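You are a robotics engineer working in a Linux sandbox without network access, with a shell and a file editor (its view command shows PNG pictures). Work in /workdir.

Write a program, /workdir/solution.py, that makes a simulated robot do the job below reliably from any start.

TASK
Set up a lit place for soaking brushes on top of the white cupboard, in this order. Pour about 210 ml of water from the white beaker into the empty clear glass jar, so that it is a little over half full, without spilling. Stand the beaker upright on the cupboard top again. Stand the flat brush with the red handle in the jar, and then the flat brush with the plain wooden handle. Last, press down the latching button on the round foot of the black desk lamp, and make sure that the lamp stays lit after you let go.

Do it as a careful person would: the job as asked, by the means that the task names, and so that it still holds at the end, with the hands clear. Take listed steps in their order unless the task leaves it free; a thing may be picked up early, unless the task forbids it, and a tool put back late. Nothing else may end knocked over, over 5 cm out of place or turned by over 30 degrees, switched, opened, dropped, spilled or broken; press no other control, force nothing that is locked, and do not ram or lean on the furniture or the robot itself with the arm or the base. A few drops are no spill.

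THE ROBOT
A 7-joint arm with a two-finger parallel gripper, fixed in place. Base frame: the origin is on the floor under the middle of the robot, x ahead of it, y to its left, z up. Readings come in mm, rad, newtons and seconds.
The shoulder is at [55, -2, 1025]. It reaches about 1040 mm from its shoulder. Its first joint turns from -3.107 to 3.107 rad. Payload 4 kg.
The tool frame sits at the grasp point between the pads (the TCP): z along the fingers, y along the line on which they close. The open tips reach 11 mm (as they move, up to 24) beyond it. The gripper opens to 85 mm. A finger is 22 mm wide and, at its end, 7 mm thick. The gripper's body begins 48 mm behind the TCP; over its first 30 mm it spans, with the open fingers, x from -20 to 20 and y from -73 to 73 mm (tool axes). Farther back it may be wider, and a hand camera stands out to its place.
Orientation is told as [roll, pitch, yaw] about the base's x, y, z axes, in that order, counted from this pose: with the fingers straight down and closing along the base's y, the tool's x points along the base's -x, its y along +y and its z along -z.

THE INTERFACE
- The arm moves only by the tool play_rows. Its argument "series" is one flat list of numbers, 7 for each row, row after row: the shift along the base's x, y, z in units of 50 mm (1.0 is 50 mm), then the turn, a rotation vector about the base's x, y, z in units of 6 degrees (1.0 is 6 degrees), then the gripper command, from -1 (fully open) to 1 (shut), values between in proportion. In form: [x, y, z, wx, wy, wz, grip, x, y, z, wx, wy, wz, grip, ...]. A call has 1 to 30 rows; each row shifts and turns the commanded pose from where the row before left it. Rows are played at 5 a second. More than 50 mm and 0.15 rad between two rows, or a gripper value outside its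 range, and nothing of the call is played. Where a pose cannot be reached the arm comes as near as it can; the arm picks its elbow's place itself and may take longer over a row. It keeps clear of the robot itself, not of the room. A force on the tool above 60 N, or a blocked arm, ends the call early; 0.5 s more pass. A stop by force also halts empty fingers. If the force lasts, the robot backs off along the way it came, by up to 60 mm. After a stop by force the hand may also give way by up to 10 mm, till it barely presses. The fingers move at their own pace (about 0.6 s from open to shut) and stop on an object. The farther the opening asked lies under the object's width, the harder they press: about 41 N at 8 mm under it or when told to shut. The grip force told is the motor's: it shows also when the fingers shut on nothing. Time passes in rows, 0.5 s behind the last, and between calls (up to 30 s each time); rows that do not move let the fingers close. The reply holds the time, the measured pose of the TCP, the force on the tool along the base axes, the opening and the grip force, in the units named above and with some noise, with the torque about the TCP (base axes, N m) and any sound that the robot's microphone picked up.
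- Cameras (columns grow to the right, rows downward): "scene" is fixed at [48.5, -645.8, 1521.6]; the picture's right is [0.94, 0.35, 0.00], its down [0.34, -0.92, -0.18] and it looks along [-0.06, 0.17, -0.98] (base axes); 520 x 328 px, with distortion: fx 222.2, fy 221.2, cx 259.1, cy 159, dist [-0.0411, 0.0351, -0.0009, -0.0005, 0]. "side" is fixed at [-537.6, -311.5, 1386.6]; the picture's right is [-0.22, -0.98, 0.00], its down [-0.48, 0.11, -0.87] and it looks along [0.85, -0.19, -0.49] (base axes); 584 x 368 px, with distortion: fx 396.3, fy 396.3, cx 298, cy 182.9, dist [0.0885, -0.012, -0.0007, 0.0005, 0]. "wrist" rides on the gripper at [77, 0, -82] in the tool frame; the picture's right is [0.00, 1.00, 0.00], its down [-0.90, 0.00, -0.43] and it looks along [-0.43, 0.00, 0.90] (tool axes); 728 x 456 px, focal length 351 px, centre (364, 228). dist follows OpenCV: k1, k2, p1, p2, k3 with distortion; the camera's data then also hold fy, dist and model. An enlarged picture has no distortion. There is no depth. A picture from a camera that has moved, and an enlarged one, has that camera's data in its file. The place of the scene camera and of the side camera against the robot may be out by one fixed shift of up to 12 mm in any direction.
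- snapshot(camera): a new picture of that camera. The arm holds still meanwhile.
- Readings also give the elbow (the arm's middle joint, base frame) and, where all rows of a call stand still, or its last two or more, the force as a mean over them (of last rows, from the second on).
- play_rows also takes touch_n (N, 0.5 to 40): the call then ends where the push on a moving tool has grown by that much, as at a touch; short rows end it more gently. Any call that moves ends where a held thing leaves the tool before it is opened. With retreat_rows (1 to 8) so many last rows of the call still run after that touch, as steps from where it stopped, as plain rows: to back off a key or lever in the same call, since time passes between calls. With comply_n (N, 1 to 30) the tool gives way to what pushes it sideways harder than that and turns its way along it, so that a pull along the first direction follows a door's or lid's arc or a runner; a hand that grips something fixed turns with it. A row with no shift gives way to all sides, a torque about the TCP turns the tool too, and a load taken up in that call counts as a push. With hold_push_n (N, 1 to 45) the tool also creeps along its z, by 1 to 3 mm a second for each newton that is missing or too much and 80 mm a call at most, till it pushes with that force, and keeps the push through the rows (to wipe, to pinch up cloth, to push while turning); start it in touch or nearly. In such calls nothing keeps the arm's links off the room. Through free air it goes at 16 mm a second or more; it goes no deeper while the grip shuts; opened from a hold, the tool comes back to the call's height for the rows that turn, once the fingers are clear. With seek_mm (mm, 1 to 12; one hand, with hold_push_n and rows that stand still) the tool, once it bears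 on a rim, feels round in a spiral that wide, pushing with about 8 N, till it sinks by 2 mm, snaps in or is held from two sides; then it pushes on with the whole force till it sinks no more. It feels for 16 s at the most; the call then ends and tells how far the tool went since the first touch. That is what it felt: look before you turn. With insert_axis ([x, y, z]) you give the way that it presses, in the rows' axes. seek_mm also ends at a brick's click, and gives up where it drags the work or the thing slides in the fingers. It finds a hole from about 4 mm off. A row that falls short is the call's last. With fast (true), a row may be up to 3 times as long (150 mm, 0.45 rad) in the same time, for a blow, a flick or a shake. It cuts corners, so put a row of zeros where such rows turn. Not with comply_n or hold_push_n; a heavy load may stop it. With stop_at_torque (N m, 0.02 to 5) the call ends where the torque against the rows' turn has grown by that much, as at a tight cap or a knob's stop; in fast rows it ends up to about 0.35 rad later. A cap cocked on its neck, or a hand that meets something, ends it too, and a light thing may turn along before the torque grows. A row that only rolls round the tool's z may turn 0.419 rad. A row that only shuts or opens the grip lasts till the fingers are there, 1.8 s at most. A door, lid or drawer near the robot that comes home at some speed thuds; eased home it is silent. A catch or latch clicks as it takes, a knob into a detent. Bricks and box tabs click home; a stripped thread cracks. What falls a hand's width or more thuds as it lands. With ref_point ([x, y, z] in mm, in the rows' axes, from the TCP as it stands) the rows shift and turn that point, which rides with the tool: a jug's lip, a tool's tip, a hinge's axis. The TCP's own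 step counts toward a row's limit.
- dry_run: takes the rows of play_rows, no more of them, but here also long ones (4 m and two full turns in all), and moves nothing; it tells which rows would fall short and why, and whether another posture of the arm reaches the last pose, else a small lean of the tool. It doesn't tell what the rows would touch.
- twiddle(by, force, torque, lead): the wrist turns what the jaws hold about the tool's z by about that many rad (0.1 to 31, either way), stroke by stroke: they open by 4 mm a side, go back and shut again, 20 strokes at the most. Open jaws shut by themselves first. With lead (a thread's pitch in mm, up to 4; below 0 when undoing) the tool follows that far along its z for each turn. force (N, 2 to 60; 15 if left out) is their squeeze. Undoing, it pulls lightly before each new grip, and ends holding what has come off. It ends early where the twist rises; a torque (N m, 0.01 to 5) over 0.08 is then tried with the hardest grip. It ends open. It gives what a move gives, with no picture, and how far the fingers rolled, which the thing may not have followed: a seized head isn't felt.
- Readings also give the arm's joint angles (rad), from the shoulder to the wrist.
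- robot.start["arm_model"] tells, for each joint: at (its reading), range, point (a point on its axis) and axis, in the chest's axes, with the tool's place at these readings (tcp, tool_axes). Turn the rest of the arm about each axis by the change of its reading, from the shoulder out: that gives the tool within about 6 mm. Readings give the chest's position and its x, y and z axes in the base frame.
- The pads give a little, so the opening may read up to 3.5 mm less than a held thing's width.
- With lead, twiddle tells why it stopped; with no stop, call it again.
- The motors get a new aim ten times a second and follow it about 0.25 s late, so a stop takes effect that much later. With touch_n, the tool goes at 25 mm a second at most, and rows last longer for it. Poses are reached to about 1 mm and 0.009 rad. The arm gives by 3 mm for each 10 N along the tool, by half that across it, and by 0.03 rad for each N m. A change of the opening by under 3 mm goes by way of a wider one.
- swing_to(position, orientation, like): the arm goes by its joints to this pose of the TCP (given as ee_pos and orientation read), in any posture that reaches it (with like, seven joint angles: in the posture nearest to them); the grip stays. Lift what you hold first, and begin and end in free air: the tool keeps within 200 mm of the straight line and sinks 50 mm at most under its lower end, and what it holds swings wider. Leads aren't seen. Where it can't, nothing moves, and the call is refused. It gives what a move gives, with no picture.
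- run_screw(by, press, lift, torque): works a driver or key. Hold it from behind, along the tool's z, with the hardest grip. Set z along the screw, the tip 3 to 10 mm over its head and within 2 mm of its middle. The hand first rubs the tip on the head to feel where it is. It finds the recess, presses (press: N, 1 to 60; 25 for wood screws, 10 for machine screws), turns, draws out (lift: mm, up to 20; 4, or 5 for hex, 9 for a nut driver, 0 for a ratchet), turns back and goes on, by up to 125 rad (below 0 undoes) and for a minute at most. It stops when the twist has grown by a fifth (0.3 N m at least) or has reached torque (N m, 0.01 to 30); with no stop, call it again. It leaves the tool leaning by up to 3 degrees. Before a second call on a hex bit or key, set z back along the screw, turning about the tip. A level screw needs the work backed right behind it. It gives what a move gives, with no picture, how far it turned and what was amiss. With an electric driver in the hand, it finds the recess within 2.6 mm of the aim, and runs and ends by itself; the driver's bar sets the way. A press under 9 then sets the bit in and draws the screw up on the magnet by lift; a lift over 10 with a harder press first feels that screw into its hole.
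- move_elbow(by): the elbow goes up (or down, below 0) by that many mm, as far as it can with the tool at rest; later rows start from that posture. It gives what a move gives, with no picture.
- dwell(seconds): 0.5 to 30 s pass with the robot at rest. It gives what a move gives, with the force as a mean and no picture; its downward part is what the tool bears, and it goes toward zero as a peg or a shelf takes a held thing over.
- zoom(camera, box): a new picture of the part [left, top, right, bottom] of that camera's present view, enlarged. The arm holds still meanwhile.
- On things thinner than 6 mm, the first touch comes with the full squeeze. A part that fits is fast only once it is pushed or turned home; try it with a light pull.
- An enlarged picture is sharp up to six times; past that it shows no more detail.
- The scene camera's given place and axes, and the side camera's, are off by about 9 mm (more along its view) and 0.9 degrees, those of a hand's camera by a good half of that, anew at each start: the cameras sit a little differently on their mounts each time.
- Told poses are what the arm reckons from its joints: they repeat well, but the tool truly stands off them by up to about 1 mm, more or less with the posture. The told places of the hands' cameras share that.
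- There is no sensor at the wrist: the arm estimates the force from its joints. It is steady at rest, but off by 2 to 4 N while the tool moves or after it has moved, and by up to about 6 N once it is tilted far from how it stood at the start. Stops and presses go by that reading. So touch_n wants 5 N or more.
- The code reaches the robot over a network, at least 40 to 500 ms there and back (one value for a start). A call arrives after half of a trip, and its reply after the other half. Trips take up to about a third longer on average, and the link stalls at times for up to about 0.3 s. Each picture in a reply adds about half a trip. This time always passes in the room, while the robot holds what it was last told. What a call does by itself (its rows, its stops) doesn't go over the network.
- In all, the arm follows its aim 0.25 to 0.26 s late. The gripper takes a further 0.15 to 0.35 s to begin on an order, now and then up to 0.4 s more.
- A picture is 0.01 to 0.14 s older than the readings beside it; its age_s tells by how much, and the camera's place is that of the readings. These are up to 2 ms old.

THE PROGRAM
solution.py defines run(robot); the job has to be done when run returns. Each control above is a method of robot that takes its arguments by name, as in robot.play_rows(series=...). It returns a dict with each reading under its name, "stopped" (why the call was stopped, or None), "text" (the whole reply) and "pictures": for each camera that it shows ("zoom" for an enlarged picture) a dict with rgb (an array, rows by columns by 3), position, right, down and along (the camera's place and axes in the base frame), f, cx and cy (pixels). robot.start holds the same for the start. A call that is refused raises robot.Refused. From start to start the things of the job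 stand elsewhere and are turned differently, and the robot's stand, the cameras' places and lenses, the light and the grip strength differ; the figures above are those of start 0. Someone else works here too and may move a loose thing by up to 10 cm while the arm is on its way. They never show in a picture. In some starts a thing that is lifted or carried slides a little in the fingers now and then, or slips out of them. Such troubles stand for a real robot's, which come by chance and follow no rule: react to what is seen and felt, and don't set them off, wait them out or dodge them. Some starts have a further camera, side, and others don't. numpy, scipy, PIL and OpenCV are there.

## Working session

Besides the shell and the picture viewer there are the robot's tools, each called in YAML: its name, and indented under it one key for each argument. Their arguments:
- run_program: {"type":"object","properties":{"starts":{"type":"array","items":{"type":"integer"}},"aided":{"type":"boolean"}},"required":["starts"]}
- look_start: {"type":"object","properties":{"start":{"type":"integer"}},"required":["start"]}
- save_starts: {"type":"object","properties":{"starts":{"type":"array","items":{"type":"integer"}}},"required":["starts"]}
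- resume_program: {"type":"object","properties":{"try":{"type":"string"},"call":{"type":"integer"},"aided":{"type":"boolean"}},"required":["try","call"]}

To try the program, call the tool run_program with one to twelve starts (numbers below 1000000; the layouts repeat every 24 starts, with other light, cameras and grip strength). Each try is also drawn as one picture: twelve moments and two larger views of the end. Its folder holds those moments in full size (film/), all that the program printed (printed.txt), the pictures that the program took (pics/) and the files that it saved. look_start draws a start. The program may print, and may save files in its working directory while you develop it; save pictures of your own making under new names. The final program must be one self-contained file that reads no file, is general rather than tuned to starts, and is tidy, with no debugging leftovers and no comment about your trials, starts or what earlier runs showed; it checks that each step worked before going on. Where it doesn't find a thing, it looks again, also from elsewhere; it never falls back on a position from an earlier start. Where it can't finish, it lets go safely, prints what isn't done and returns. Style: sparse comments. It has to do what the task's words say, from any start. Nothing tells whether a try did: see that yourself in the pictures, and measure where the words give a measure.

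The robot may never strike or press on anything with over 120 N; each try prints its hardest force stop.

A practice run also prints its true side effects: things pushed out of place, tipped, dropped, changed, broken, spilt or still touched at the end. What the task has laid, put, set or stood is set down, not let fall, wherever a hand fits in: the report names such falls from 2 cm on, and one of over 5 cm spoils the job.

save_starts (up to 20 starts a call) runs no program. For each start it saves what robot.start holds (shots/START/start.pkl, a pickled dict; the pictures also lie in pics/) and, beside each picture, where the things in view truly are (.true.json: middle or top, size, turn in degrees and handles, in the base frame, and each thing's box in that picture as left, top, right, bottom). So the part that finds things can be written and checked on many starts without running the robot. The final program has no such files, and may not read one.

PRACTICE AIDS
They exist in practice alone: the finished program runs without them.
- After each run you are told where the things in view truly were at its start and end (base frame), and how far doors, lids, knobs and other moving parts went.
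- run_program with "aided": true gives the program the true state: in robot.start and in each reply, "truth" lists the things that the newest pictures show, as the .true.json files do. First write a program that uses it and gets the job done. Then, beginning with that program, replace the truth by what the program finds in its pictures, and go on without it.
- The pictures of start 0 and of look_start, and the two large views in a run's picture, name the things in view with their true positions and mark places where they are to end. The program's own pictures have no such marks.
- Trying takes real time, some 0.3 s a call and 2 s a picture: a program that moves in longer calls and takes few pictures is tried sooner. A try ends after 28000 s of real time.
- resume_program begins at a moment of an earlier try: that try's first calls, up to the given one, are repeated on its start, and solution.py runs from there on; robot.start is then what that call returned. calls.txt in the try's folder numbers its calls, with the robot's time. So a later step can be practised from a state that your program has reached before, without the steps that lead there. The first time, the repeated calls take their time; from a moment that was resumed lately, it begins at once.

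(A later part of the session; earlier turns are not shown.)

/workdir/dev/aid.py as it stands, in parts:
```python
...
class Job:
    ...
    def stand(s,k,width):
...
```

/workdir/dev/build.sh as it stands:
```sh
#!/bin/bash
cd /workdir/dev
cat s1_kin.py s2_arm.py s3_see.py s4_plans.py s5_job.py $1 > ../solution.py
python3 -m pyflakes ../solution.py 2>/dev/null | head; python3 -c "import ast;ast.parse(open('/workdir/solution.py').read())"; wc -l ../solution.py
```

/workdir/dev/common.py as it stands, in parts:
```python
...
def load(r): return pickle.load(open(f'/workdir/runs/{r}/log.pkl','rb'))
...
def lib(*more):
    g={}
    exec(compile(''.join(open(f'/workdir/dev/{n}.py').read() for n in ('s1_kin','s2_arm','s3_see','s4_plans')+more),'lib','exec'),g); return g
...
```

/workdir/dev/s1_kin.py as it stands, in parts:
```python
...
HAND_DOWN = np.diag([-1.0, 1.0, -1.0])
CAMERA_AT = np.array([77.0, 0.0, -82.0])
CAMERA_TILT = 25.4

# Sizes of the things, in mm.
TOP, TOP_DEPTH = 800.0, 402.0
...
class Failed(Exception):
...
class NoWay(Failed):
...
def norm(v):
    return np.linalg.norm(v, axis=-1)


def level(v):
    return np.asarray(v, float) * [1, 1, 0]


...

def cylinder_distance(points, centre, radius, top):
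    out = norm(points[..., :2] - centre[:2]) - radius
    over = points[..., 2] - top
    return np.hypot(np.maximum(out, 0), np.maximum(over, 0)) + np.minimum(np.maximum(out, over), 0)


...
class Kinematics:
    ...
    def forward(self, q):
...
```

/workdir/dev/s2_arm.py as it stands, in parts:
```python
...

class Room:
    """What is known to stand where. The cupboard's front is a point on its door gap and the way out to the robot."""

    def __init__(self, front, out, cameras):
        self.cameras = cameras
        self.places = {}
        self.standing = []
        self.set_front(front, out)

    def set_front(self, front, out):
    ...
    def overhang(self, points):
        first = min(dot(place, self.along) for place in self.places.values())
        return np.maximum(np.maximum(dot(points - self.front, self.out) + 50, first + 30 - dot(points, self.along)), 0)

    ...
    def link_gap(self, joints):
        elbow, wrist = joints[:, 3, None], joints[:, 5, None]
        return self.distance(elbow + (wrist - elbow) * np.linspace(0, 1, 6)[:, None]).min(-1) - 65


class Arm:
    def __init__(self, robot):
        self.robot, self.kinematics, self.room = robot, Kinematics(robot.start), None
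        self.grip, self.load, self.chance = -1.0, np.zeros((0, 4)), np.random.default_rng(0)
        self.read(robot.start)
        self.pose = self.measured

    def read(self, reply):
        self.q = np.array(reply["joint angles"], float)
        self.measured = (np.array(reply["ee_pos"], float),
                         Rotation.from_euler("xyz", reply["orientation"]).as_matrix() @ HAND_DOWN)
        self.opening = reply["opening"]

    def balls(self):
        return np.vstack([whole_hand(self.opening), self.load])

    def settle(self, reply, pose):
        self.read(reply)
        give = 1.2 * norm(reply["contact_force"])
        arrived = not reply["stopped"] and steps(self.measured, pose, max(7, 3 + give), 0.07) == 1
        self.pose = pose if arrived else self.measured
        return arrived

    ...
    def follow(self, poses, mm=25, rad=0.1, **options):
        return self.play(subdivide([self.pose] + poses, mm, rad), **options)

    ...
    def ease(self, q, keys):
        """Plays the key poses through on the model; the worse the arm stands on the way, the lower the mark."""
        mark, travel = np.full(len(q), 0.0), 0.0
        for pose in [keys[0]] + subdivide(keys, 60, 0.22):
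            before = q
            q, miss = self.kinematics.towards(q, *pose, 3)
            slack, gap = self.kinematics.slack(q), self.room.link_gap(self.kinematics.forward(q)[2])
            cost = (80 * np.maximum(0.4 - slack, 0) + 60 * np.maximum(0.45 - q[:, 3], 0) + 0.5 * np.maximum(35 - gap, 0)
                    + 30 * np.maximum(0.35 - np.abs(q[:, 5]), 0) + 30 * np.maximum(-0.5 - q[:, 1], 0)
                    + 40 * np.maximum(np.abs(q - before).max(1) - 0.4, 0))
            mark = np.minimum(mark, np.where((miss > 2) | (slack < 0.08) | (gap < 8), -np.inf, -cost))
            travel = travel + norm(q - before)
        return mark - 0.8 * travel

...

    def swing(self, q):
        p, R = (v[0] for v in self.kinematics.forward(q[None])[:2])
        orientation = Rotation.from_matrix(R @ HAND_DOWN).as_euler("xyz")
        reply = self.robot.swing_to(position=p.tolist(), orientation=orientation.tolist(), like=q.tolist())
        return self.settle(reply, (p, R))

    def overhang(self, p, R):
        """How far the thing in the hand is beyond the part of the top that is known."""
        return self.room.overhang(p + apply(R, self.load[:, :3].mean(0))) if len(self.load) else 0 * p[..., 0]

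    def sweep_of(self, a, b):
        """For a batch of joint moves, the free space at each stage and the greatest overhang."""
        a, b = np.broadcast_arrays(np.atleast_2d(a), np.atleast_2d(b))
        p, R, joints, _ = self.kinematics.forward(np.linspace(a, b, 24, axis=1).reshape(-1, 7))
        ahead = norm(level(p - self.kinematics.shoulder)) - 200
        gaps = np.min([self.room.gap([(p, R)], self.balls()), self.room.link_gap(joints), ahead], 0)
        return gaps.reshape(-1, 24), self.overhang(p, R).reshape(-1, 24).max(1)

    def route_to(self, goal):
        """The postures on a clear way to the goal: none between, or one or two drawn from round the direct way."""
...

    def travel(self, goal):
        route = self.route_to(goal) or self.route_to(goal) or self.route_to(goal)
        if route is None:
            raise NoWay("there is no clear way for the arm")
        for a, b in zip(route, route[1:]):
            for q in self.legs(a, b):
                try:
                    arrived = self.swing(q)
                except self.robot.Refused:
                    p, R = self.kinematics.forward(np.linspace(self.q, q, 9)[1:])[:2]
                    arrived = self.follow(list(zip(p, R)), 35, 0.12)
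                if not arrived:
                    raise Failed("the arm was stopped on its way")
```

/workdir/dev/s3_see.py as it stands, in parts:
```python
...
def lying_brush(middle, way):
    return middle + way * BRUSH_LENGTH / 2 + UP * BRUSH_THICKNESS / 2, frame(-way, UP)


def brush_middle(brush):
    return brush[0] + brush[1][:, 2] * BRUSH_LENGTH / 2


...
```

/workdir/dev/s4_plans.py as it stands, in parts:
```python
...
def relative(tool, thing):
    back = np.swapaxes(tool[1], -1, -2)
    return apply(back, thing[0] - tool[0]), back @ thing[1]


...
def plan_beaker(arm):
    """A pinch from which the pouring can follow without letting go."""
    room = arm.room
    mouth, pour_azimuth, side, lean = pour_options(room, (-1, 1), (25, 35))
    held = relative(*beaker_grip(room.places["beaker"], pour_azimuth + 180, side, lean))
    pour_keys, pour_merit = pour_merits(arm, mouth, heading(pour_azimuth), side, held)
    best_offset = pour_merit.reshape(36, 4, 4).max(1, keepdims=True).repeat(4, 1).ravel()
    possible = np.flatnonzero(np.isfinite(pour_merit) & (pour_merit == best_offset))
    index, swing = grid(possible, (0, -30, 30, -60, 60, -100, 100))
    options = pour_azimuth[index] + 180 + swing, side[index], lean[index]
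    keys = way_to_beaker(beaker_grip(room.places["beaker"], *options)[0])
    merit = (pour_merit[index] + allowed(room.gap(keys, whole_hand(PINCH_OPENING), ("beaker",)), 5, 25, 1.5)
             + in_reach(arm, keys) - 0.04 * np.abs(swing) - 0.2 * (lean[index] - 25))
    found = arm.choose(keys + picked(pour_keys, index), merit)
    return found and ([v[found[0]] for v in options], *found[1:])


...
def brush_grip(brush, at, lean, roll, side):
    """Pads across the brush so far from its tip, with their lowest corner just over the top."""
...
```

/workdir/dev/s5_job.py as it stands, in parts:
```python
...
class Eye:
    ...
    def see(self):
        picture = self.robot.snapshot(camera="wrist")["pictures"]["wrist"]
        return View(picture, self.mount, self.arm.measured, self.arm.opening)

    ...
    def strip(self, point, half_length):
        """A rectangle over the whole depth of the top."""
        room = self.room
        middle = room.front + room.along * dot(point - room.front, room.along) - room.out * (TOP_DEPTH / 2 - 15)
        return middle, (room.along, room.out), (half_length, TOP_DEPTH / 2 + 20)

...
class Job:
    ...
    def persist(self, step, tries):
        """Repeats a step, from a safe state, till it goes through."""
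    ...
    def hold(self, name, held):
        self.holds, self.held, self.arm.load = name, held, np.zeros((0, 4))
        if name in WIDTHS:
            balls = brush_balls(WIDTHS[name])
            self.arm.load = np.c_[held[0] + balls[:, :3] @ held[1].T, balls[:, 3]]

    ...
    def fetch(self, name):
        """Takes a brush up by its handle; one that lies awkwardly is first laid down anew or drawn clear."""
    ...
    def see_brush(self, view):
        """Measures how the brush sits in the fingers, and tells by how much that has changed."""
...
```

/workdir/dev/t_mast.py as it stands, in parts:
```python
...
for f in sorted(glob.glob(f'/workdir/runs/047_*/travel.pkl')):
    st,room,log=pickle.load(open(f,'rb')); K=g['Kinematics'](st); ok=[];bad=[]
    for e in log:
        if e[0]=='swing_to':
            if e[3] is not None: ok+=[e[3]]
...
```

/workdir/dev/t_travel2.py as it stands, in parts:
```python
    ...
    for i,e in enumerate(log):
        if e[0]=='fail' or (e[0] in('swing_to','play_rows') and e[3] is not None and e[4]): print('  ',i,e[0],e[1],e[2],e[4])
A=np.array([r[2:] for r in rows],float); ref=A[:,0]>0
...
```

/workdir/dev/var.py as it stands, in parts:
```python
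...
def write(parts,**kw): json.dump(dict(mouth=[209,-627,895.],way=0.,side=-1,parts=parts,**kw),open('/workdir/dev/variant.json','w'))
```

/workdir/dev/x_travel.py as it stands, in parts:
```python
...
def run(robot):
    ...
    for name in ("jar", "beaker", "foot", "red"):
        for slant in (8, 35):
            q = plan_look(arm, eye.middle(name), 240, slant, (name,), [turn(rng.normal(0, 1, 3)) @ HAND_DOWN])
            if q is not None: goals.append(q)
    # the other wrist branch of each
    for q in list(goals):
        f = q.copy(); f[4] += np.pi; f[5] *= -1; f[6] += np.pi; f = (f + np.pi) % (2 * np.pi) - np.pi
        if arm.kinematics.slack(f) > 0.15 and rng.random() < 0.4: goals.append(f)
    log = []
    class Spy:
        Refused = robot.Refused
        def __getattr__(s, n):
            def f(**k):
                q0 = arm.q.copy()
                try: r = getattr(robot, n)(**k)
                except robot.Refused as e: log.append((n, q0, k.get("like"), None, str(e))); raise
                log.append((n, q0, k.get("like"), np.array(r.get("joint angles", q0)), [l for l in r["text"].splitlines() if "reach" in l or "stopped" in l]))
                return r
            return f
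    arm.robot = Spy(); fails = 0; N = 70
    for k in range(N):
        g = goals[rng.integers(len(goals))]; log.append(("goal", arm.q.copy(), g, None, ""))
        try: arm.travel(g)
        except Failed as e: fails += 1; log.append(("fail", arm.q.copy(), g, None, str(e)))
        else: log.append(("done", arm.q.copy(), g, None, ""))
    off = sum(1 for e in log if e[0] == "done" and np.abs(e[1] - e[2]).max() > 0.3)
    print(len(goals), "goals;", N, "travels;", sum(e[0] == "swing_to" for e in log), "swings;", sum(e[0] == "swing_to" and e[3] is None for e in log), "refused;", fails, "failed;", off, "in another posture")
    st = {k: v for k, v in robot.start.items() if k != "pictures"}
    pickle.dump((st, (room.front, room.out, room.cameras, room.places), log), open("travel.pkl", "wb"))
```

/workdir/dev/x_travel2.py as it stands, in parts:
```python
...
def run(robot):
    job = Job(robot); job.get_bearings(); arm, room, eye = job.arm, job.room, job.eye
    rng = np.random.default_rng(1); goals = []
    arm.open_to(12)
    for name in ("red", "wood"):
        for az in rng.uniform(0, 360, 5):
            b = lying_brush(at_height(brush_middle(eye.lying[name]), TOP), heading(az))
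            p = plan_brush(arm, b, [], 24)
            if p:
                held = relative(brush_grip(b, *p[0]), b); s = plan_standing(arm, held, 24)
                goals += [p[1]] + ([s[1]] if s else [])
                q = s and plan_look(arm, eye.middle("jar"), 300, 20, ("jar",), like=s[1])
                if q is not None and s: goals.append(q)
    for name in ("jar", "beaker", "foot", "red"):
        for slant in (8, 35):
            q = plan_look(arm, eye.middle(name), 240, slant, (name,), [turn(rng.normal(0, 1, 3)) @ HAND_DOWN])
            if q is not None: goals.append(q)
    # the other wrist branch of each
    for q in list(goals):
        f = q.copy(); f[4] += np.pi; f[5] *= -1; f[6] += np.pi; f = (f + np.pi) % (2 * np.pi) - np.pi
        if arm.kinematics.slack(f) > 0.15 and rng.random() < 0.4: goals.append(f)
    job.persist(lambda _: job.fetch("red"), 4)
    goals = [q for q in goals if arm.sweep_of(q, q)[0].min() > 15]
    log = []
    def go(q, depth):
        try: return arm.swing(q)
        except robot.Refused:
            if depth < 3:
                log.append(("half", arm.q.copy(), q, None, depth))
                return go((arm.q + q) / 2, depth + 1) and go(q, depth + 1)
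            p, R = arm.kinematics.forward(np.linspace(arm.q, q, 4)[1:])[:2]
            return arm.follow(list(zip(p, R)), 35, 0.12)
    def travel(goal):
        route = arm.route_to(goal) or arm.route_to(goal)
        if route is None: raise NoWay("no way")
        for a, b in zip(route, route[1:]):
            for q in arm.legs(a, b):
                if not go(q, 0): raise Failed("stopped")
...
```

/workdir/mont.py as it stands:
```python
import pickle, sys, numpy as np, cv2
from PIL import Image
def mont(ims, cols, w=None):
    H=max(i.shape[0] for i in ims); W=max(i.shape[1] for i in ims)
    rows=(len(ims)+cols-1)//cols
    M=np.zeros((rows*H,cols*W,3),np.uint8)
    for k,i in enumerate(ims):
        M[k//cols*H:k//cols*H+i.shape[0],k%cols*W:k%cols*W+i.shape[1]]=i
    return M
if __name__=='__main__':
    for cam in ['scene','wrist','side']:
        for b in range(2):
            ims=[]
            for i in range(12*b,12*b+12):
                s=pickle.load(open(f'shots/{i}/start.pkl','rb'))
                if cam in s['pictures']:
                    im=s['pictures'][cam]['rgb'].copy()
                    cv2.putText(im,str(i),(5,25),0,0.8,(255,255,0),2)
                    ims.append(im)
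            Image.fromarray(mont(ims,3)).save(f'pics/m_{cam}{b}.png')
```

View /workdir/pics/a.png

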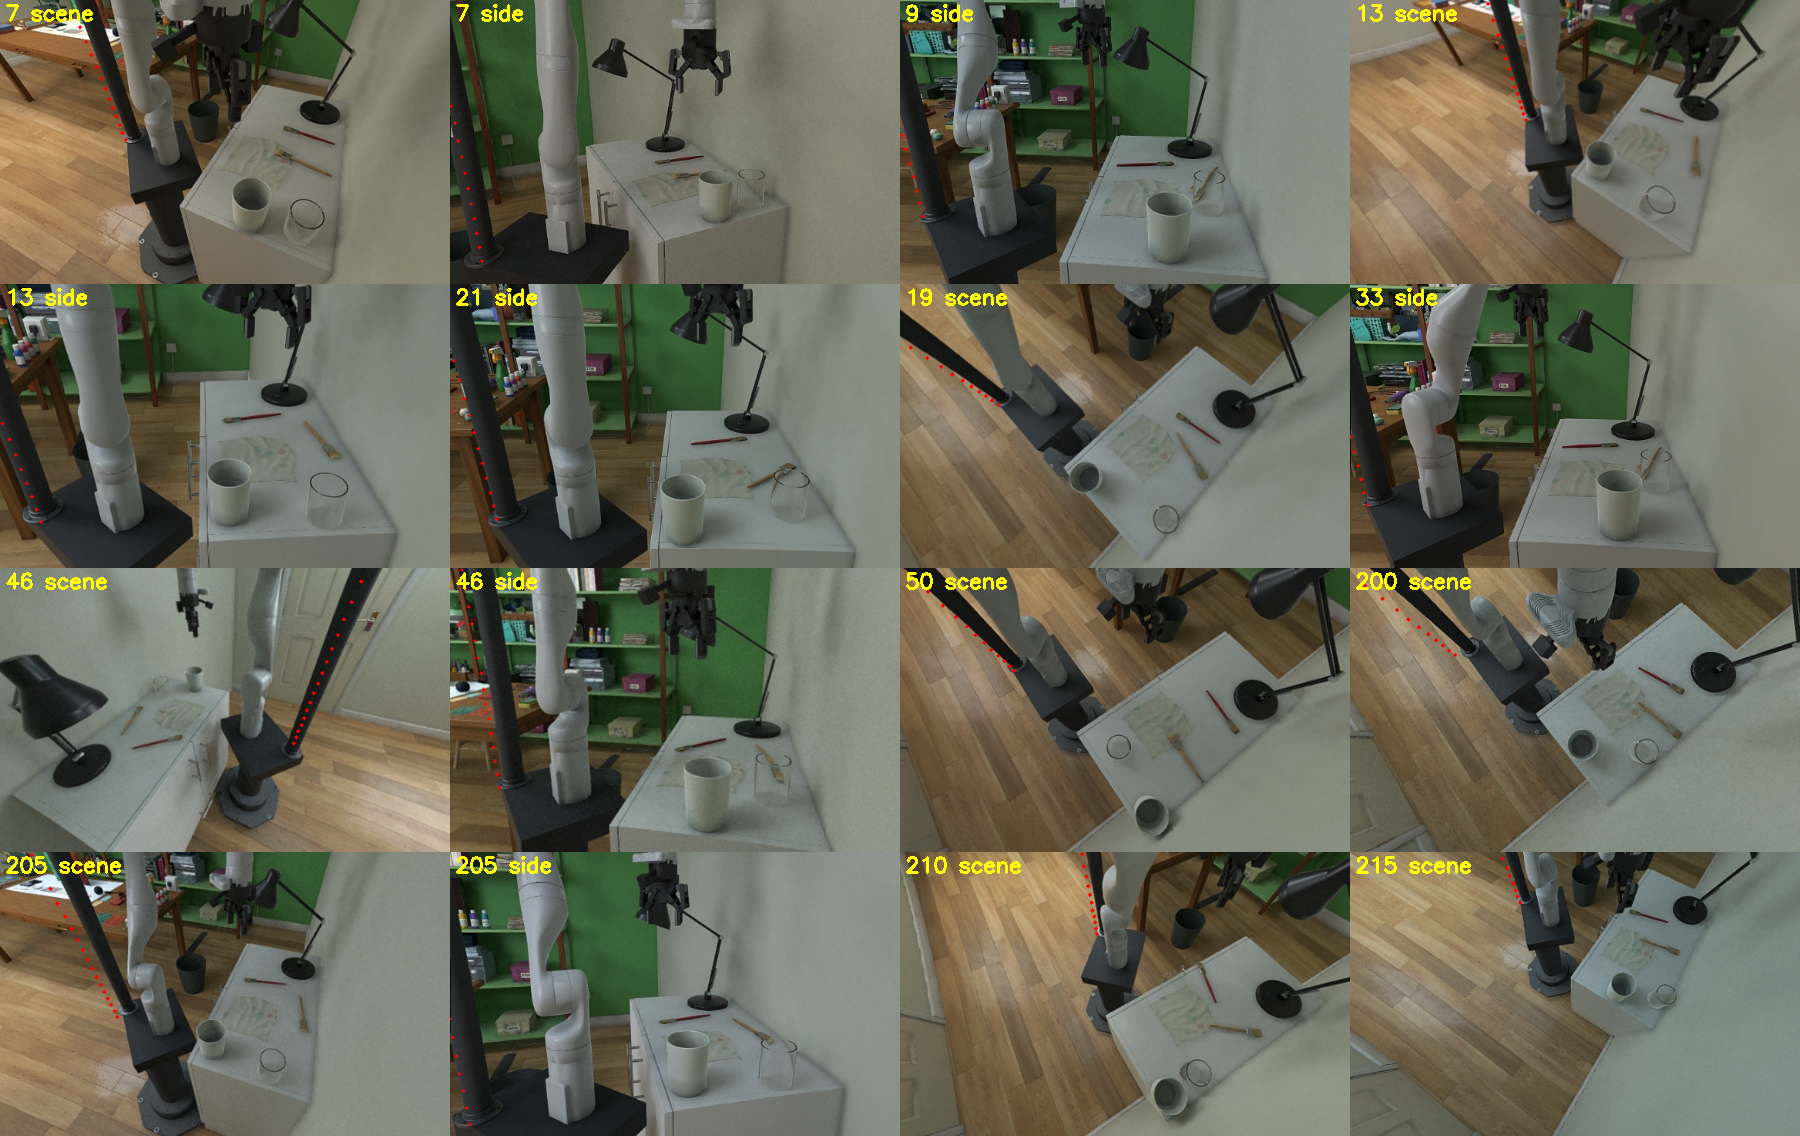

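```bash
cd /workdir/dev; ls ../runs/047_start150/film | tr '\n' ' '; awk '$2>160 && $2<216' ../runs/047_start150/calls.txt | tr '\n' ';'; echo; cat > t_knock.py <<'EOF'
from common import *
g=lib()
st,room,log=pickle.load(open('/workdir/runs/047_start150/travel.pkl','rb')); K=g['Kinematics'](st)
R_=g['Room'](room[0],room[1],room[2]); R_.places=room[3]
calls=[l.split() for l in open('/workdir/runs/047_start150/calls.txt') if l.strip()]
done=[(i,e) for i,e in enumerate(log) if e[0] in('swing_to','play_rows') and e[3] is not None]
calls=calls[-len(done):]
b=g['lying_brush'](np.array([0,0,800.]),np.array([1.,0,0])); held=g['relative'](g['brush_grip'](b,*[np.array(v) for v in (150,20,0,1)]),b)
B=g['brush_balls'](24); load=np.c_[held[0]+B[:,:3]@held[1].T,B[:,3]]
for c,(i,e) in zip(calls,done):
    if 150<float(c[1])<216:
        p,R,J,_=K.forward(np.linspace(e[1],e[3],30))
        def jar(balls): return (g['cylinder_distance'](p[:,None]+balls[:,:3]@R.swapaxes(1,2),room[3]['jar'],39,895)-balls[:,3]).min()
        print(c[0],c[1],e[0],log[i-1][0],'jar gap hand %.0f brush %.0f'%(jar(g['whole_hand'](10)),jar(load)),'dev %.2f'%(np.abs(e[3]-e[2]).max() if e[2] is not None else 0),p[0].round(),p[-1].round(),'zmin %.0f'%p[:,2].min())
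EOF
python3 t_knock.py
```

```text
00_0s.png 01_33s.png 02_68s.png 03_95s.png 04_131s.png 05_166s.png 06_213s.png 07_266s.png 08_335s.png 09_421s.png 10_530s.png 11_645s.png 58 162.5 s swing_to;59 166.1 s swing_to;60 168.2 s swing_to;61 170.2 s swing_to;62 174.0 s swing_to;63 178.6 s swing_to;64 180.7 s swing_to;65 183.4 s swing_to;66 187.8 s swing_to;67 191.6 s swing_to;68 196.0 s swing_to;69 199.0 s swing_to;70 201.6 s swing_to;71 203.5 s swing_to;72 205.3 s swing_to;73 207.1 s swing_to;74 208.5 s swing_to;75 210.6 s play_rows;76 212.8 s swing_to;77 214.9 s swing_to;
55 151.7 swing_to swing_to jar gap hand 473 brush 650 dev 0.02 [ 546. -235. 1690.] [ 611. -133. 1476.] zmin 1476
56 155.7 swing_to swing_to jar gap hand 358 brush 335 dev 0.04 [ 611. -133. 1476.] [ 460. -276. 1201.] zmin 1201
57 158.1 swing_to swing_to jar gap hand 246 brush 281 dev 0.02 [ 460. -276. 1201.] [ 608. -122.  955.] zmin 955
58 162.5 swing_to goal jar gap hand 262 brush 304 dev 0.08 [ 608. -122.  955.] [ 634. -351. 1493.] zmin 955
59 166.1 swing_to swing_to jar gap hand 591 brush 588 dev 0.04 [ 634. -351. 1493.] [ 659. -296. 1726.] zmin 1493
60 168.2 swing_to half jar gap hand 702 brush 824 dev 0.06 [ 659. -296. 1726.] [ 603. -341. 1781.] zmin 1726
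61 170.2 swing_to swing_to jar gap hand 703 brush 851 dev 0.03 [ 603. -341. 1781.] [ 549. -406. 1763.] zmin 1763
62 174.0 swing_to swing_to jar gap hand 614 brush 484 dev 0.04 [ 549. -406. 1763.] [ 522. -447. 1533.] zmin 1533
63 178.6 swing_to swing_to jar gap hand 463 brush 408 dev 0.03 [ 522. -447. 1533.] [ 505. -236. 1316.] zmin 1316
64 180.7 swing_to swing_to jar gap hand 166 brush 143 dev 0.02 [ 505. -236. 1316.] [ 567. -413. 1068.] zmin 1068
65 183.4 swing_to goal jar gap hand 153 brush 36 dev 0.05 [ 567. -413. 1068.] [ 492. -560. 1083.] zmin 1068
66 187.8 swing_to goal jar gap hand 116 brush 23 dev 0.01 [ 492. -560. 1083.] [ 676. -274. 1004.] zmin 1004
67 191.6 swing_to swing_to jar gap hand 253 brush 241 dev 0.03 [ 676. -274. 1004.] [768. -97. 926.] zmin 926
68 196.0 swing_to goal jar gap hand 187 brush 174 dev 0.02 [768. -97. 926.] [ 373. -386. 1071.] zmin 926
69 199.0 swing_to goal jar gap hand 222 brush 212 dev 0.01 [ 373. -386. 1071.] [ 598. -348. 1310.] zmin 1071
70 201.6 swing_to swing_to jar gap hand 418 brush 328 dev 0.03 [ 598. -348. 1310.] [ 591. -287. 1632.] zmin 1310
71 203.5 swing_to half jar gap hand 692 brush 670 dev 0.00 [ 591. -287. 1632.] [ 513. -269. 1746.] zmin 1632
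72 205.3 swing_to swing_to jar gap hand 753 brush 803 dev 0.02 [ 513. -269. 1746.] [ 421. -267. 1802.] zmin 1746
73 207.1 swing_to half jar gap hand 810 brush 875 dev 0.06 [ 421. -267. 1802.] [ 345. -267. 1803.] zmin 1802
74 208.5 swing_to half jar gap hand 864 brush 867 dev 0.06 [ 345. -267. 1803.] [ 317. -264. 1787.] zmin 1787
75 210.6 play_rows swing_to jar gap hand 876 brush 845 dev 0.00 [ 317. -264. 1787.] [ 300. -254. 1764.] zmin 1764
76 212.8 swing_to play_rows jar gap hand 526 brush 450 dev 0.01 [ 300. -254. 1764.] [ 524. -411. 1439.] zmin 1439
77 214.9 swing_to swing_to jar gap hand 166 brush 143 dev 0.06 [ 524. -411. 1439.] [ 567. -413. 1069.] zmin 1069
```

```bash
cd /workdir/dev; cat > x_peek.py <<'EOF'

def run(robot):
    arm = Arm(robot); r = robot.snapshot(camera="wrist")
    cv2.imwrite("peek.png", r["pictures"]["wrist"]["rgb"][..., ::-1])
    print(arm.opening, arm.measured[0])
    for t in r["truth"]:
        if t["name"] in ("red flat brush", "water jar") and "centre" in t:
            print(t["name"], t["centre"], t.get("tilt"), (arm.measured[1].T @ (t["centre"] - arm.measured[0])).round())
    b = lying_brush(np.array([0, 0, 800.]), np.array([1., 0, 0]))
    for at, lean in ((150, 20), (150, 30), (140, 20), (140, 30)):
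        print(at, lean, brush_middle(relative(brush_grip(b, *[np.array(v) for v in (at, lean, 0, 1)]), b)).round())
EOF
./build.sh x_peek.py
```

```text
1869 ../solution.py
```

resume_program:
  try: "047_start150"
  call: 64
  aided: true

```text
start 150: the program ran to its end; ended at 179 s after 1 calls; force stops 0; side effects: flat brush is still touched; picture: runs/048_start150/film.png
truly, at the start (base frame, mm): white beaker middle [392.0, -418.0, 860.0], turned -11.0 degrees; water jar middle [538.0, -529.0, 847.0], turned 51.0 degrees; supply cupboard top top [635.0, -210.0, 800.0], turned -135.0 degrees; red flat brush middle [608.0, -85.0, 805.0], turned -45.0 degrees; water jar top [538.0, -529.0, 805.0], turned 51.0 degrees; wooden paste brush middle [578.0, -125.0, 805.0], turned 137.0 degrees
truly, at the end (base frame, mm): white beaker middle [392.0, -418.0, 860.0], turned -11.0 degrees; water jar middle [538.0, -529.0, 847.0], turned 51.0 degrees; supply cupboard top top [635.0, -210.0, 800.0], turned -135.0 degrees; red flat brush middle [581.0, -414.0, 1001.0], turned 34.0 degrees; water jar top [538.0, -529.0, 805.0], turned 51.0 degrees; wooden paste brush middle [578.0, -125.0, 805.0], turned 137.0 degrees; paint rag middle [502.0, -254.0, 801.0], its own corners [[356.0, -255.0, 801.0], [493.0, -393.0, 801.0], [634.0, -256.0, 802.0], [498.0, -118.0, 802.0]], 100% lying open
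truly, parts that move: left supply cupboard door turns from 0 (shut) to 108 (open) degrees: 0 at the start, 0 to 0 on the way, 0 at the end; right supply cupboard door turns from 0 (shut) to 108 (open) degrees: 0 at the start, 0 to 0 on the way, 0 at the end
9.7 [ 567.4 -413.1 1069.8]
water jar [538.0, -529.0, 847.0] 0 [-12.   8. 252.]
red flat brush [581.0, -414.0, 1001.0] 72 [-40.   0.  58.]
150 20 [-47.   0.  42.]
150 30 [-42.   0.  51.]
140 20 [-37.   0.  38.]
140 30 [-34.   0.  46.]
```

```bash
cd /workdir/dev; cat > t_mast2.py <<'EOF'
from common import *
import glob,sys
g=lib(); OK=[];BAD=[]
for f in sorted(glob.glob(f'/workdir/runs/04[67]_*/travel.pkl')):
    st,room,log=pickle.load(open(f,'rb')); K=g['Kinematics'](st)
    for e in log:
        if e[0]=='swing_to':
            if e[3] is not None: OK.append(K.forward(np.linspace(e[1],e[3],8))[2])
            elif np.abs(e[1]-e[2]).max()<0.35: BAD.append(K.forward(np.array(e[2])[None])[2])
OK,BAD=np.vstack(OK),np.vstack(BAD)
for m in ((-70,165),(-60,150),(-80,180),(-70,150),(-90,160),(-60,180),(-80,200)):
    d=lambda J: g['norm']((np.linspace(J[:,1],J[:,3],8)-[*m,0])[...,:2]).min(0)
    print(m,'ok',np.percentile(d(OK),[0,0.1,0.3,1,3]),'bad',np.percentile(d(BAD),[50,80,90,95,100]))
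J=BAD[d(BAD)>135]; print(J[:,3].round())
EOF
python3 t_mast2.py
```

```text
(-70, 165) ok [ 18.31  59.69  87.98 107.29 131.89] bad [ 86.65  93.72  99.07 103.47 124.75]
(-60, 150) ok [ 19.13  54.71  77.9   93.58 115.41] bad [ 72.97  83.22  89.39  92.87 110.12]
(-80, 180) ok [ 30.78  63.19  94.22 122.26 148.35] bad [ 98.43 106.72 110.2  118.05 140.18]
(-70, 150) ok [ 23.78  63.66  84.82  98.78 121.19] bad [ 80.54  92.58  97.04 100.03 119.67]
(-90, 160) ok [ 38.86  79.96  95.66 114.99 140.38] bad [ 99.3  111.04 115.93 120.95 141.74]
(-60, 180) ok [ 14.91  46.29  76.18 110.   137.64] bad [ 82.77  92.44 101.58 108.74 123.51]
(-80, 200) ok [ 39.31  57.06  94.1  134.53 163.16] bad [105.98 119.2  124.77 130.16 150.35]
[[ -56.   57. 1425.]
 [ -56.   57. 1425.]
 [  45.  116. 1429.]
 [  45.  116. 1429.]]
```

```bash
cd /workdir/dev; python3 - <<'EOF'
p='s1_kin.py'; s=open(p).read()
s=s.replace("""CAMERA_TILT = 25.4
""","""CAMERA_TILT = 25.4
MAST_AT = np.array([-70.0, 165.0, 0.0])
""")
open(p,'w').write(s)
p='s2_arm.py'; s=open(p).read()
s=s.replace('''class Room:
''','''def mast_gap(joints):
    """Free space between the upper arm and the mast on the robot's own stand."""
    return norm(level(np.linspace(joints[:, 1], joints[:, 3], 8) - MAST_AT)).min(0) - 100


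class Room:
''')
s=s.replace('''        self.opening = reply["opening"]

    def balls''','''        self.opening, self.stopped = reply["opening"], reply.get("stopped")

    def balls''')
s=s.replace('''        arrived = not reply["stopped"] and''','''        arrived = not self.stopped and''')
s=s.replace('''            slack, gap = self.kinematics.slack(q), self.room.link_gap(self.kinematics.forward(q)[2])
            cost = (80 * np.maximum(0.4 - slack, 0) + 60 * np.maximum(0.45 - q[:, 3], 0) + 0.5 * np.maximum(35 - gap, 0)
                    + 30 * np.maximum(0.35 - np.abs(q[:, 5]), 0) + 30 * np.maximum(-0.5 - q[:, 1], 0)
                    + 40 * np.maximum(np.abs(q - before).max(1) - 0.4, 0))
''','''            joints = self.kinematics.forward(q)[2]
            slack, gap = self.kinematics.slack(q), self.room.link_gap(joints)
            cost = (80 * np.maximum(0.4 - slack, 0) + 60 * np.maximum(0.45 - q[:, 3], 0) + 0.5 * np.maximum(35 - gap, 0)
                    + 30 * np.maximum(0.35 - np.abs(q[:, 5]), 0) + 30 * np.maximum(-0.5 - q[:, 1], 0)
                    + 40 * np.maximum(np.abs(q - before).max(1) - 0.4, 0) + 0.4 * np.maximum(20 - mast_gap(joints), 0))
''')
a=s.index('    def swing(self, q):'); b=s.index('    def overhang(self, p, R):')
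s=s[:a]+s[b:]
a=s.index('    def travel(self, goal):')
s=s[:a]+'''    def swing(self, q, halvings=2):
        """A joint move, in halves if need be. False if the robot finds no way."""
        p, R = (v[0] for v in self.kinematics.forward(q[None])[:2])
        orientation = Rotation.from_matrix(R @ HAND_DOWN).as_euler("xyz")
        try:
            reply = self.robot.swing_to(position=p.tolist(), orientation=orientation.tolist(), like=q.tolist())
        except self.robot.Refused:
            return halvings > 0 and self.swing((self.q + q) / 2, halvings - 1) and self.swing(q, halvings - 1)
        if not self.settle(reply, (p, R)):
            raise Failed("the arm was stopped on its way")
        return True

    def travel(self, goal):
        """Where a swing is refused, the robot is left to place its elbow; the rest of the route is planned anew."""
        for _ in range(8):
            route = self.route_to(goal)
            if route is None:
                continue
            legs = [q for a, b in zip(route, route[1:]) for q in self.legs(a, b)]
            refused = next((q for q in legs if not self.swing(q)), None)
            if refused is None:
                return
            p, R = self.kinematics.forward(np.linspace(self.q, refused, 9)[1:])[:2]
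            if self.follow(list(zip(p, R)), 35, 0.12):
                if refused is goal:
                    return
            elif self.stopped:
                raise Failed("the arm was stopped on its way")
            else:
                self.barred.append(refused)
        raise NoWay("there is no clear way for the arm")
'''
s=s.replace('''        self.grip, self.load, self.chance = -1.0, np.zeros((0, 4)), np.random.default_rng(0)
''','''        self.grip, self.load = -1.0, np.zeros((0, 4))
        self.barred, self.chance = [], np.random.default_rng(0)
''')
s=s.replace('''        p, R, joints, _ = self.kinematics.forward(np.linspace(a, b, 24, axis=1).reshape(-1, 7))
        ahead = norm(level(p - self.kinematics.shoulder)) - 200
        gaps = np.min([self.room.gap([(p, R)], self.balls()), self.room.link_gap(joints), ahead], 0)
''','''        q = np.linspace(a, b, 24, axis=1).reshape(-1, 7)
        p, R, joints, _ = self.kinematics.forward(q)
        ahead = norm(level(p - self.kinematics.shoulder)) - 200
        body = np.min([mast_gap(joints), *(100 * norm(q - other) - 30 for other in self.barred)], 0)
        gaps = np.min([self.room.gap([(p, R)], self.balls()), self.room.link_gap(joints), ahead, body], 0)
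''')
open(p,'w').write(s)
EOF
sed -n '/def sweep_of/,/def legs/p' s2_arm.py
```

```text
    def sweep_of(self, a, b):
        """For a batch of joint moves, the free space at each stage and the greatest overhang."""
        a, b = np.broadcast_arrays(np.atleast_2d(a), np.atleast_2d(b))
        q = np.linspace(a, b, 24, axis=1).reshape(-1, 7)
        p, R, joints, _ = self.kinematics.forward(q)
        ahead = norm(level(p - self.kinematics.shoulder)) - 200
        body = np.min([mast_gap(joints), *(100 * norm(q - other) - 30 for other in self.barred)], 0)
        gaps = np.min([self.room.gap([(p, R)], self.balls()), self.room.link_gap(joints), ahead, body], 0)
        return gaps.reshape(-1, 24), self.overhang(p, R).reshape(-1, 24).max(1)

    def route_to(self, goal):
        """The postures on a clear way to the goal: none between, or one or two drawn from round the direct way."""
        (direct,), _ = self.sweep_of(self.q, goal)
        rise, least = 1.5 * np.arange(24) - 3, min(direct[0] - 4, direct[-1] - 4, 12)
        leaving, arriving = np.minimum(direct[0] + rise, 40), np.minimum(direct[-1] + rise[::-1], 40)

        def cost(a, b, wanted):
            gaps, overhang = self.sweep_of(a, b)
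            total = np.maximum(wanted - gaps, 0).max(1) + 2 * norm(b - a) + 0.08 * overhang
            return np.where(gaps.min(1) < least, np.inf, total)

        routes = [(cost(self.q, goal, np.minimum(leaving, arriving))[0], [])]
        if routes[0][0] > 2 * norm(goal - self.q) + 3:
            vias = np.linspace(self.q, goal, 9).repeat(24, 0)
            scatter = self.chance.normal([0, -0.2, 0, 0, 0, 0, 0], [0.3, 0.25, 0.1, 0.3, 0.25, 0.3, 0.2], vias.shape)
            vias += scatter * self.chance.uniform(0.3, 1.4, (len(vias), 1))
            vias = vias[self.kinematics.slack(vias) > 0.12]
            out, back = cost(self.q, vias, leaving), cost(vias, goal, arriving)
            i, j = grid(np.argsort(out + norm(vias - self.q))[:12], np.argsort(back + norm(vias - goal))[:12])
            routes += [(mark, [via]) for mark, via in zip(out + back + 1, vias)]
            marks = out[i] + cost(vias[i], vias[j], 40) + back[j] + 2
            routes += [(mark, [a, b]) for mark, a, b in zip(marks, vias[i], vias[j])]
        mark, route = min(routes, key=lambda found: found[0])
        return [self.q, *route, goal] if np.isfinite(mark) else None

    def legs(self, a, b):
```

```bash
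cd /workdir/dev; python3 - <<'EOF'
p='s2_arm.py'; s=open(p).read()
s=s.replace('''        """For a batch of joint moves, the free space at each stage and the greatest overhang."""''','''        """For a batch of joint moves, the free space at each stage, and a cost for overhang and the robot's body."""''')
s=s.replace('''        body = np.min([mast_gap(joints), *(100 * norm(q - other) - 30 for other in self.barred)], 0)
        gaps = np.min([self.room.gap([(p, R)], self.balls()), self.room.link_gap(joints), ahead, body], 0)
        return gaps.reshape(-1, 24), self.overhang(p, R).reshape(-1, 24).max(1)
''','''        gaps = np.min([self.room.gap([(p, R)], self.balls()), self.room.link_gap(joints), ahead], 0)
        body = np.max([0.5 * (15 - mast_gap(joints)), *(50 - 70 * norm(q - other) for other in self.barred)], 0)
        return gaps.reshape(-1, 24), (0.08 * self.overhang(p, R) + np.maximum(body, 0)).reshape(-1, 24).max(1)
''')
s=s.replace('''            gaps, overhang = self.sweep_of(a, b)
            total = np.maximum(wanted - gaps, 0).max(1) + 2 * norm(b - a) + 0.08 * overhang
''','''            gaps, more = self.sweep_of(a, b)
            total = np.maximum(wanted - gaps, 0).max(1) + 2 * norm(b - a) + more
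''')
open(p,'w').write(s)
s=open('x_travel.py').read()
s=s.replace("    log = []\n","""    job.persist(lambda _: job.fetch("red"), 4)
    goals = [q for q in goals if arm.sweep_of(q, q)[0].min() > 25]
    log = []
""").replace("N = 70","N = 60").replace('''"in another posture")''','''"in another posture", arm.opening, sum(e[0] == "play_rows" for e in log), "row calls", len(arm.barred), "barred")''')
s=s.replace('''        else: log.append(("done"''','''        else:
            if arm.opening > 3: job.see_brush(eye.see())
            else: job.hold(None, None)
            log.append(("done"''')
open('x_travel3.py','w').write(s)
EOF
awk 'length>120' s*_*.py; ./build.sh x_travel3.py
```

```text
1929 ../solution.py
```

run_program:
  starts: [199,150,163,174,192,189]
  aided: true

```text
start 199: the program ran to its end; ended at 847 s after 364 calls; force stops 0; side effects: flat brush is still touched; picture: runs/049_start199/film.png
truly, at the start (base frame, mm): white beaker middle [228.0, -372.0, 860.0], turned -3.0 degrees; water jar middle [335.0, -453.0, 847.0], turned 13.0 degrees; supply cupboard top top [494.0, -140.0, 800.0], turned -135.0 degrees; red flat brush middle [590.0, -141.0, 805.0], turned 129.0 degrees; water jar top [335.0, -453.0, 805.0], turned 13.0 degrees; wooden paste brush middle [482.0, -255.0, 806.0], turned 125.0 degrees; desk lamp switch middle [680.0, -38.0, 822.0], slid to -0.0 (shut 0.0, open 2.0); paint rag middle [360.0, -183.0, 801.0], its own corners [[214.0, -184.0, 801.0], [351.0, -323.0, 801.0], [492.0, -186.0, 802.0], [356.0, -47.0, 802.0]], 100% lying open
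truly, at the end (base frame, mm): white beaker middle [228.0, -372.0, 860.0], turned -3.0 degrees; water jar middle [335.0, -453.0, 847.0], turned 13.0 degrees; supply cupboard top top [494.0, -140.0, 800.0], turned -135.0 degrees; red flat brush middle [335.0, -314.0, 1004.0], turned 90.0 degrees; water jar top [335.0, -453.0, 805.0], turned 13.0 degrees; wooden paste brush middle [482.0, -255.0, 806.0], turned 125.0 degrees; paint rag middle [360.0, -183.0, 801.0], its own corners [[214.0, -184.0, 801.0], [351.0, -323.0, 801.0], [492.0, -186.0, 802.0], [356.0, -47.0, 802.0]], 100% lying open
truly, parts that move: desk lamp switch slides from 0 (shut) to 2 (open) mm: -0 at the start, -0 to -0 on the way, -0 at the end; left supply cupboard door turns from 0 (shut) to 108 (open) degrees: 0 at the start, 0 to 0 on the way, 0 at the end; right supply cupboard door turns from 0 (shut) to 108 (open) degrees: 0 at the start, 0 to 0 on the way, 0 at the end
19 goals; 60 travels; 259 swings; 48 refused; 0 failed; 0 in another posture 9.6 1 row calls 0 barred

start 150: the program ran to its end; ended at 687 s after 244 calls; force stops 0; side effects: none; picture: runs/049_start150/film.png
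truly, at the start (base frame, mm): white beaker middle [392.0, -418.0, 860.0], turned -11.0 degrees; water jar middle [538.0, -529.0, 847.0], turned 51.0 degrees; supply cupboard top top [635.0, -210.0, 800.0], turned -135.0 degrees; red flat brush middle [608.0, -85.0, 805.0], turned -45.0 degrees; water jar top [538.0, -529.0, 805.0], turned 51.0 degrees; wooden paste brush middle [578.0, -125.0, 805.0], turned 137.0 degrees
truly, at the end (base frame, mm): white beaker middle [392.0, -418.0, 860.0], turned -11.0 degrees; water jar middle [538.0, -529.0, 847.0], turned 51.0 degrees; supply cupboard top top [635.0, -210.0, 800.0], turned -135.0 degrees; red flat brush middle [571.0, -129.0, 813.0], turned -115.0 degrees; water jar top [538.0, -529.0, 805.0], turned 51.0 degrees; wooden paste brush middle [578.0, -125.0, 805.0], turned 137.0 degrees; paint rag middle [500.0, -243.0, 801.0], its own corners [[354.0, -254.0, 801.0], [500.0, -383.0, 801.0], [632.0, -237.0, 802.0], [487.0, -108.0, 802.0]], 100% lying open; desk lamp middle [803.0, -25.0, 1028.0], turned -135.0 degrees; left supply cupboard door middle [626.0, 80.0, 541.0], turned to 0.0 degrees (shut 0.0, open 108.0)
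truly, parts that move: desk lamp switch slides from 0 (shut) to 2 (open) mm: -0 at the start, -0 to -0 on the way, -0 at the end; left supply cupboard door turns from 0 (shut) to 108 (open) degrees: 0 at the start, 0 to 0 on the way, 0 at the end; right supply cupboard door turns from 0 (shut) to 108 (open) degrees: 0 at the start, 0 to 0 on the way, 0 at the end
27 goals; 60 travels; 193 swings; 23 refused; 1 failed; 0 in another posture 0.0 1 row calls 0 barred

start 163: the program ran to its end; ended at 788 s after 380 calls; force stops 0; side effects: flat brush is still touched; picture: runs/049_start163/film.png
truly, at the start (base frame, mm): white beaker middle [-1.0, -381.0, 860.0], turned 141.0 degrees; water jar middle [88.0, -641.0, 847.0], turned -95.0 degrees; supply cupboard top top [350.0, -498.0, 800.0], turned 180.0 degrees; red flat brush middle [427.0, -535.0, 805.0], turned 98.0 degrees; water jar top [88.0, -641.0, 805.0], turned -95.0 degrees; wooden paste brush middle [323.0, -582.0, 805.0], turned -107.0 degrees; desk lamp switch middle [553.0, -558.0, 822.0], slid to -0.0 (shut 0.0, open 2.0); paint rag middle [225.0, -434.0, 801.0], its own corners [[121.0, -332.0, 801.0], [120.0, -527.0, 801.0], [316.0, -529.0, 802.0], [318.0, -335.0, 802.0]], 100% lying open
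truly, at the end (base frame, mm): white beaker middle [-1.0, -381.0, 860.0], turned 141.0 degrees; water jar middle [88.0, -641.0, 847.0], turned -95.0 degrees; supply cupboard top top [350.0, -498.0, 800.0], turned 180.0 degrees; red flat brush middle [101.0, -629.0, 1002.0], turned -157.0 degrees; water jar top [88.0, -641.0, 805.0], turned -95.0 degrees; wooden paste brush middle [428.0, -629.0, 805.0], turned -143.0 degrees; desk lamp switch middle [553.0, -558.0, 822.0], slid to -0.0 (shut 0.0, open 2.0); paint rag middle [225.0, -434.0, 801.0], its own corners [[121.0, -332.0, 801.0], [120.0, -527.0, 801.0], [316.0, -529.0, 802.0], [318.0, -335.0, 802.0]], 100% lying open
truly, parts that move: desk lamp switch slides from 0 (shut) to 2 (open) mm: -0 at the start, -0 to -0 on the way, -0 at the end; left supply cupboard door turns from 0 (shut) to 108 (open) degrees: 0 at the start, 0 to 0 on the way, 0 at the end; right supply cupboard door turns from 0 (shut) to 108 (open) degrees: 0 at the start, 0 to 0 on the way, 0 at the end
Trying again: the red brush has been moved.
28 goals; 60 travels; 259 swings; 52 refused; 0 failed; 0 in another posture 3.5 6 row calls 0 barred

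start 174: the program ran to its end; ended at 982 s after 405 calls; force stops 0; side effects: flat brush is still touched; picture: runs/049_start174/film.png
truly, at the start (base frame, mm): white beaker middle [392.0, -418.0, 860.0], turned -11.0 degrees; water jar middle [538.0, -529.0, 847.0], turned 51.0 degrees; supply cupboard top top [635.0, -210.0, 800.0], turned -135.0 degrees; red flat brush middle [608.0, -85.0, 805.0], turned -45.0 degrees; water jar top [538.0, -529.0, 805.0], turned 51.0 degrees; wooden paste brush middle [578.0, -125.0, 805.0], turned 137.0 degrees; desk lamp switch middle [821.0, -109.0, 822.0], slid to -0.0 (shut 0.0, open 2.0)
truly, at the end (base frame, mm): white beaker middle [392.0, -418.0, 860.0], turned -11.0 degrees; water jar middle [538.0, -529.0, 847.0], turned 51.0 degrees; supply cupboard top top [635.0, -210.0, 800.0], turned -135.0 degrees; red flat brush middle [585.0, -78.0, 927.0], turned -19.0 degrees; water jar top [538.0, -529.0, 805.0], turned 51.0 degrees; wooden paste brush middle [578.0, -125.0, 805.0], turned 137.0 degrees; desk lamp switch middle [821.0, -109.0, 822.0], slid to -0.0 (shut 0.0, open 2.0); paint rag middle [502.0, -254.0, 801.0], its own corners [[356.0, -255.0, 801.0], [493.0, -393.0, 801.0], [634.0, -256.0, 802.0], [498.0, -118.0, 802.0]], 100% lying open; desk lamp middle [803.0, -25.0, 1028.0], turned -135.0 degrees; left supply cupboard door middle [626.0, 80.0, 541.0], turned to 0.0 degrees (shut 0.0, open 108.0)
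truly, parts that move: desk lamp switch slides from 0 (shut) to 2 (open) mm: -0 at the start, -0 to -0 on the way, -0 at the end; left supply cupboard door turns from 0 (shut) to 108 (open) degrees: 0 at the start, 0 to 0 on the way, 0 at the end; right supply cupboard door turns from 0 (shut) to 108 (open) degrees: 0 at the start, 0 to 0 on the way, 0 at the end
35 goals; 60 travels; 314 swings; 68 refused; 0 failed; 0 in another posture 9.5 3 row calls 0 barred

start 192: the program ran to its end; ended at 578 s after 239 calls; force stops 0; side effects: flat brush is still touched; picture: runs/049_start192/film.png
truly, at the start (base frame, mm): white beaker middle [29.0, -477.0, 860.0], turned -25.0 degrees; water jar middle [243.0, -741.0, 847.0], turned -20.0 degrees; supply cupboard top top [350.0, -598.0, 800.0], turned -180.0 degrees; red flat brush middle [429.0, -552.0, 805.0], turned 89.0 degrees; water jar top [243.0, -741.0, 805.0], turned -20.0 degrees; wooden paste brush middle [341.0, -625.0, 805.0], turned -81.0 degrees; paint rag middle [225.0, -534.0, 801.0], its own corners [[121.0, -432.0, 801.0], [120.0, -627.0, 801.0], [317.0, -630.0, 802.0], [318.0, -435.0, 802.0]], 100% lying open
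truly, at the end (base frame, mm): white beaker middle [29.0, -477.0, 860.0], turned -25.0 degrees; water jar middle [243.0, -741.0, 847.0], turned -20.0 degrees; supply cupboard top top [350.0, -598.0, 800.0], turned -180.0 degrees; red flat brush middle [131.0, -653.0, 1001.0], turned -107.0 degrees; water jar top [243.0, -741.0, 805.0], turned -20.0 degrees; wooden paste brush middle [341.0, -624.0, 805.0], turned -78.0 degrees; paint rag middle [195.0, -544.0, 803.0], its own corners [[135.0, -414.0, 801.0], [68.0, -597.0, 801.0], [219.0, -651.0, 801.0], [318.0, -487.0, 802.0]], 96% lying open
truly, parts that move: desk lamp switch slides from 0 (shut) to 2 (open) mm: -0 at the start, -0 to -0 on the way, -0 at the end; left supply cupboard door turns from 0 (shut) to 108 (open) degrees: 0 at the start, 0 to 0 on the way, 0 at the end; right supply cupboard door turns from 0 (shut) to 108 (open) degrees: 0 at the start, 0 to 0 on the way, 0 at the end
22 goals; 60 travels; 136 swings; 15 refused; 0 failed; 0 in another posture 3.5 0 row calls 0 barred

start 189: the program ran to its end; ended at 700 s after 316 calls; force stops 0; side effects: water jar was pushed out of place; flat brush was dropped, not set down; picture: runs/049_start189/film.png
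truly, at the start (base frame, mm): white beaker middle [173.0, -249.0, 860.0], turned 119.0 degrees; water jar middle [402.0, -370.0, 847.0], turned -37.0 degrees; supply cupboard top top [529.0, -104.0, 800.0], turned -135.0 degrees; red flat brush middle [578.0, -16.0, 805.0], turned -31.0 degrees; water jar top [402.0, -370.0, 805.0], turned -37.0 degrees; wooden paste brush middle [515.0, -260.0, 805.0], turned -6.0 degrees; paint rag middle [396.0, -148.0, 801.0], its own corners [[250.0, -149.0, 801.0], [387.0, -287.0, 801.0], [528.0, -150.0, 802.0], [391.0, -12.0, 802.0]], 100% lying open
truly, at the end (base frame, mm): white beaker middle [250.0, -203.0, 860.0], turned 69.0 degrees; water jar middle [411.0, -279.0, 847.0], turned -77.0 degrees; supply cupboard top top [529.0, -104.0, 800.0], turned -135.0 degrees; red flat brush middle [576.0, 96.0, 805.0], turned -79.0 degrees; water jar top [411.0, -279.0, 805.0], turned -77.0 degrees; wooden paste brush middle [516.0, -255.0, 805.0], turned -13.0 degrees; paint rag middle [397.0, -188.0, 808.0], its own corners [[260.0, -158.0, 801.0], [423.0, -242.0, 803.0], [492.0, -194.0, 801.0], [441.0, -98.0, 802.0]], 62% lying open
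truly, parts that move: desk lamp switch slides from 0 (shut) to 2 (open) mm: -0 at the start, -0 to -0 on the way, -0 at the end; left supply cupboard door turns from 0 (shut) to 108 (open) degrees: 0 at the start, 0 to 0 on the way, 0 at the end; right supply cupboard door turns from 0 (shut) to 108 (open) degrees: 0 at the start, 0 to 0 on the way, 0 at the end
30 goals; 60 travels; 238 swings; 54 refused; 4 failed; 3 in another posture 0.0 3 row calls 0 barred
```

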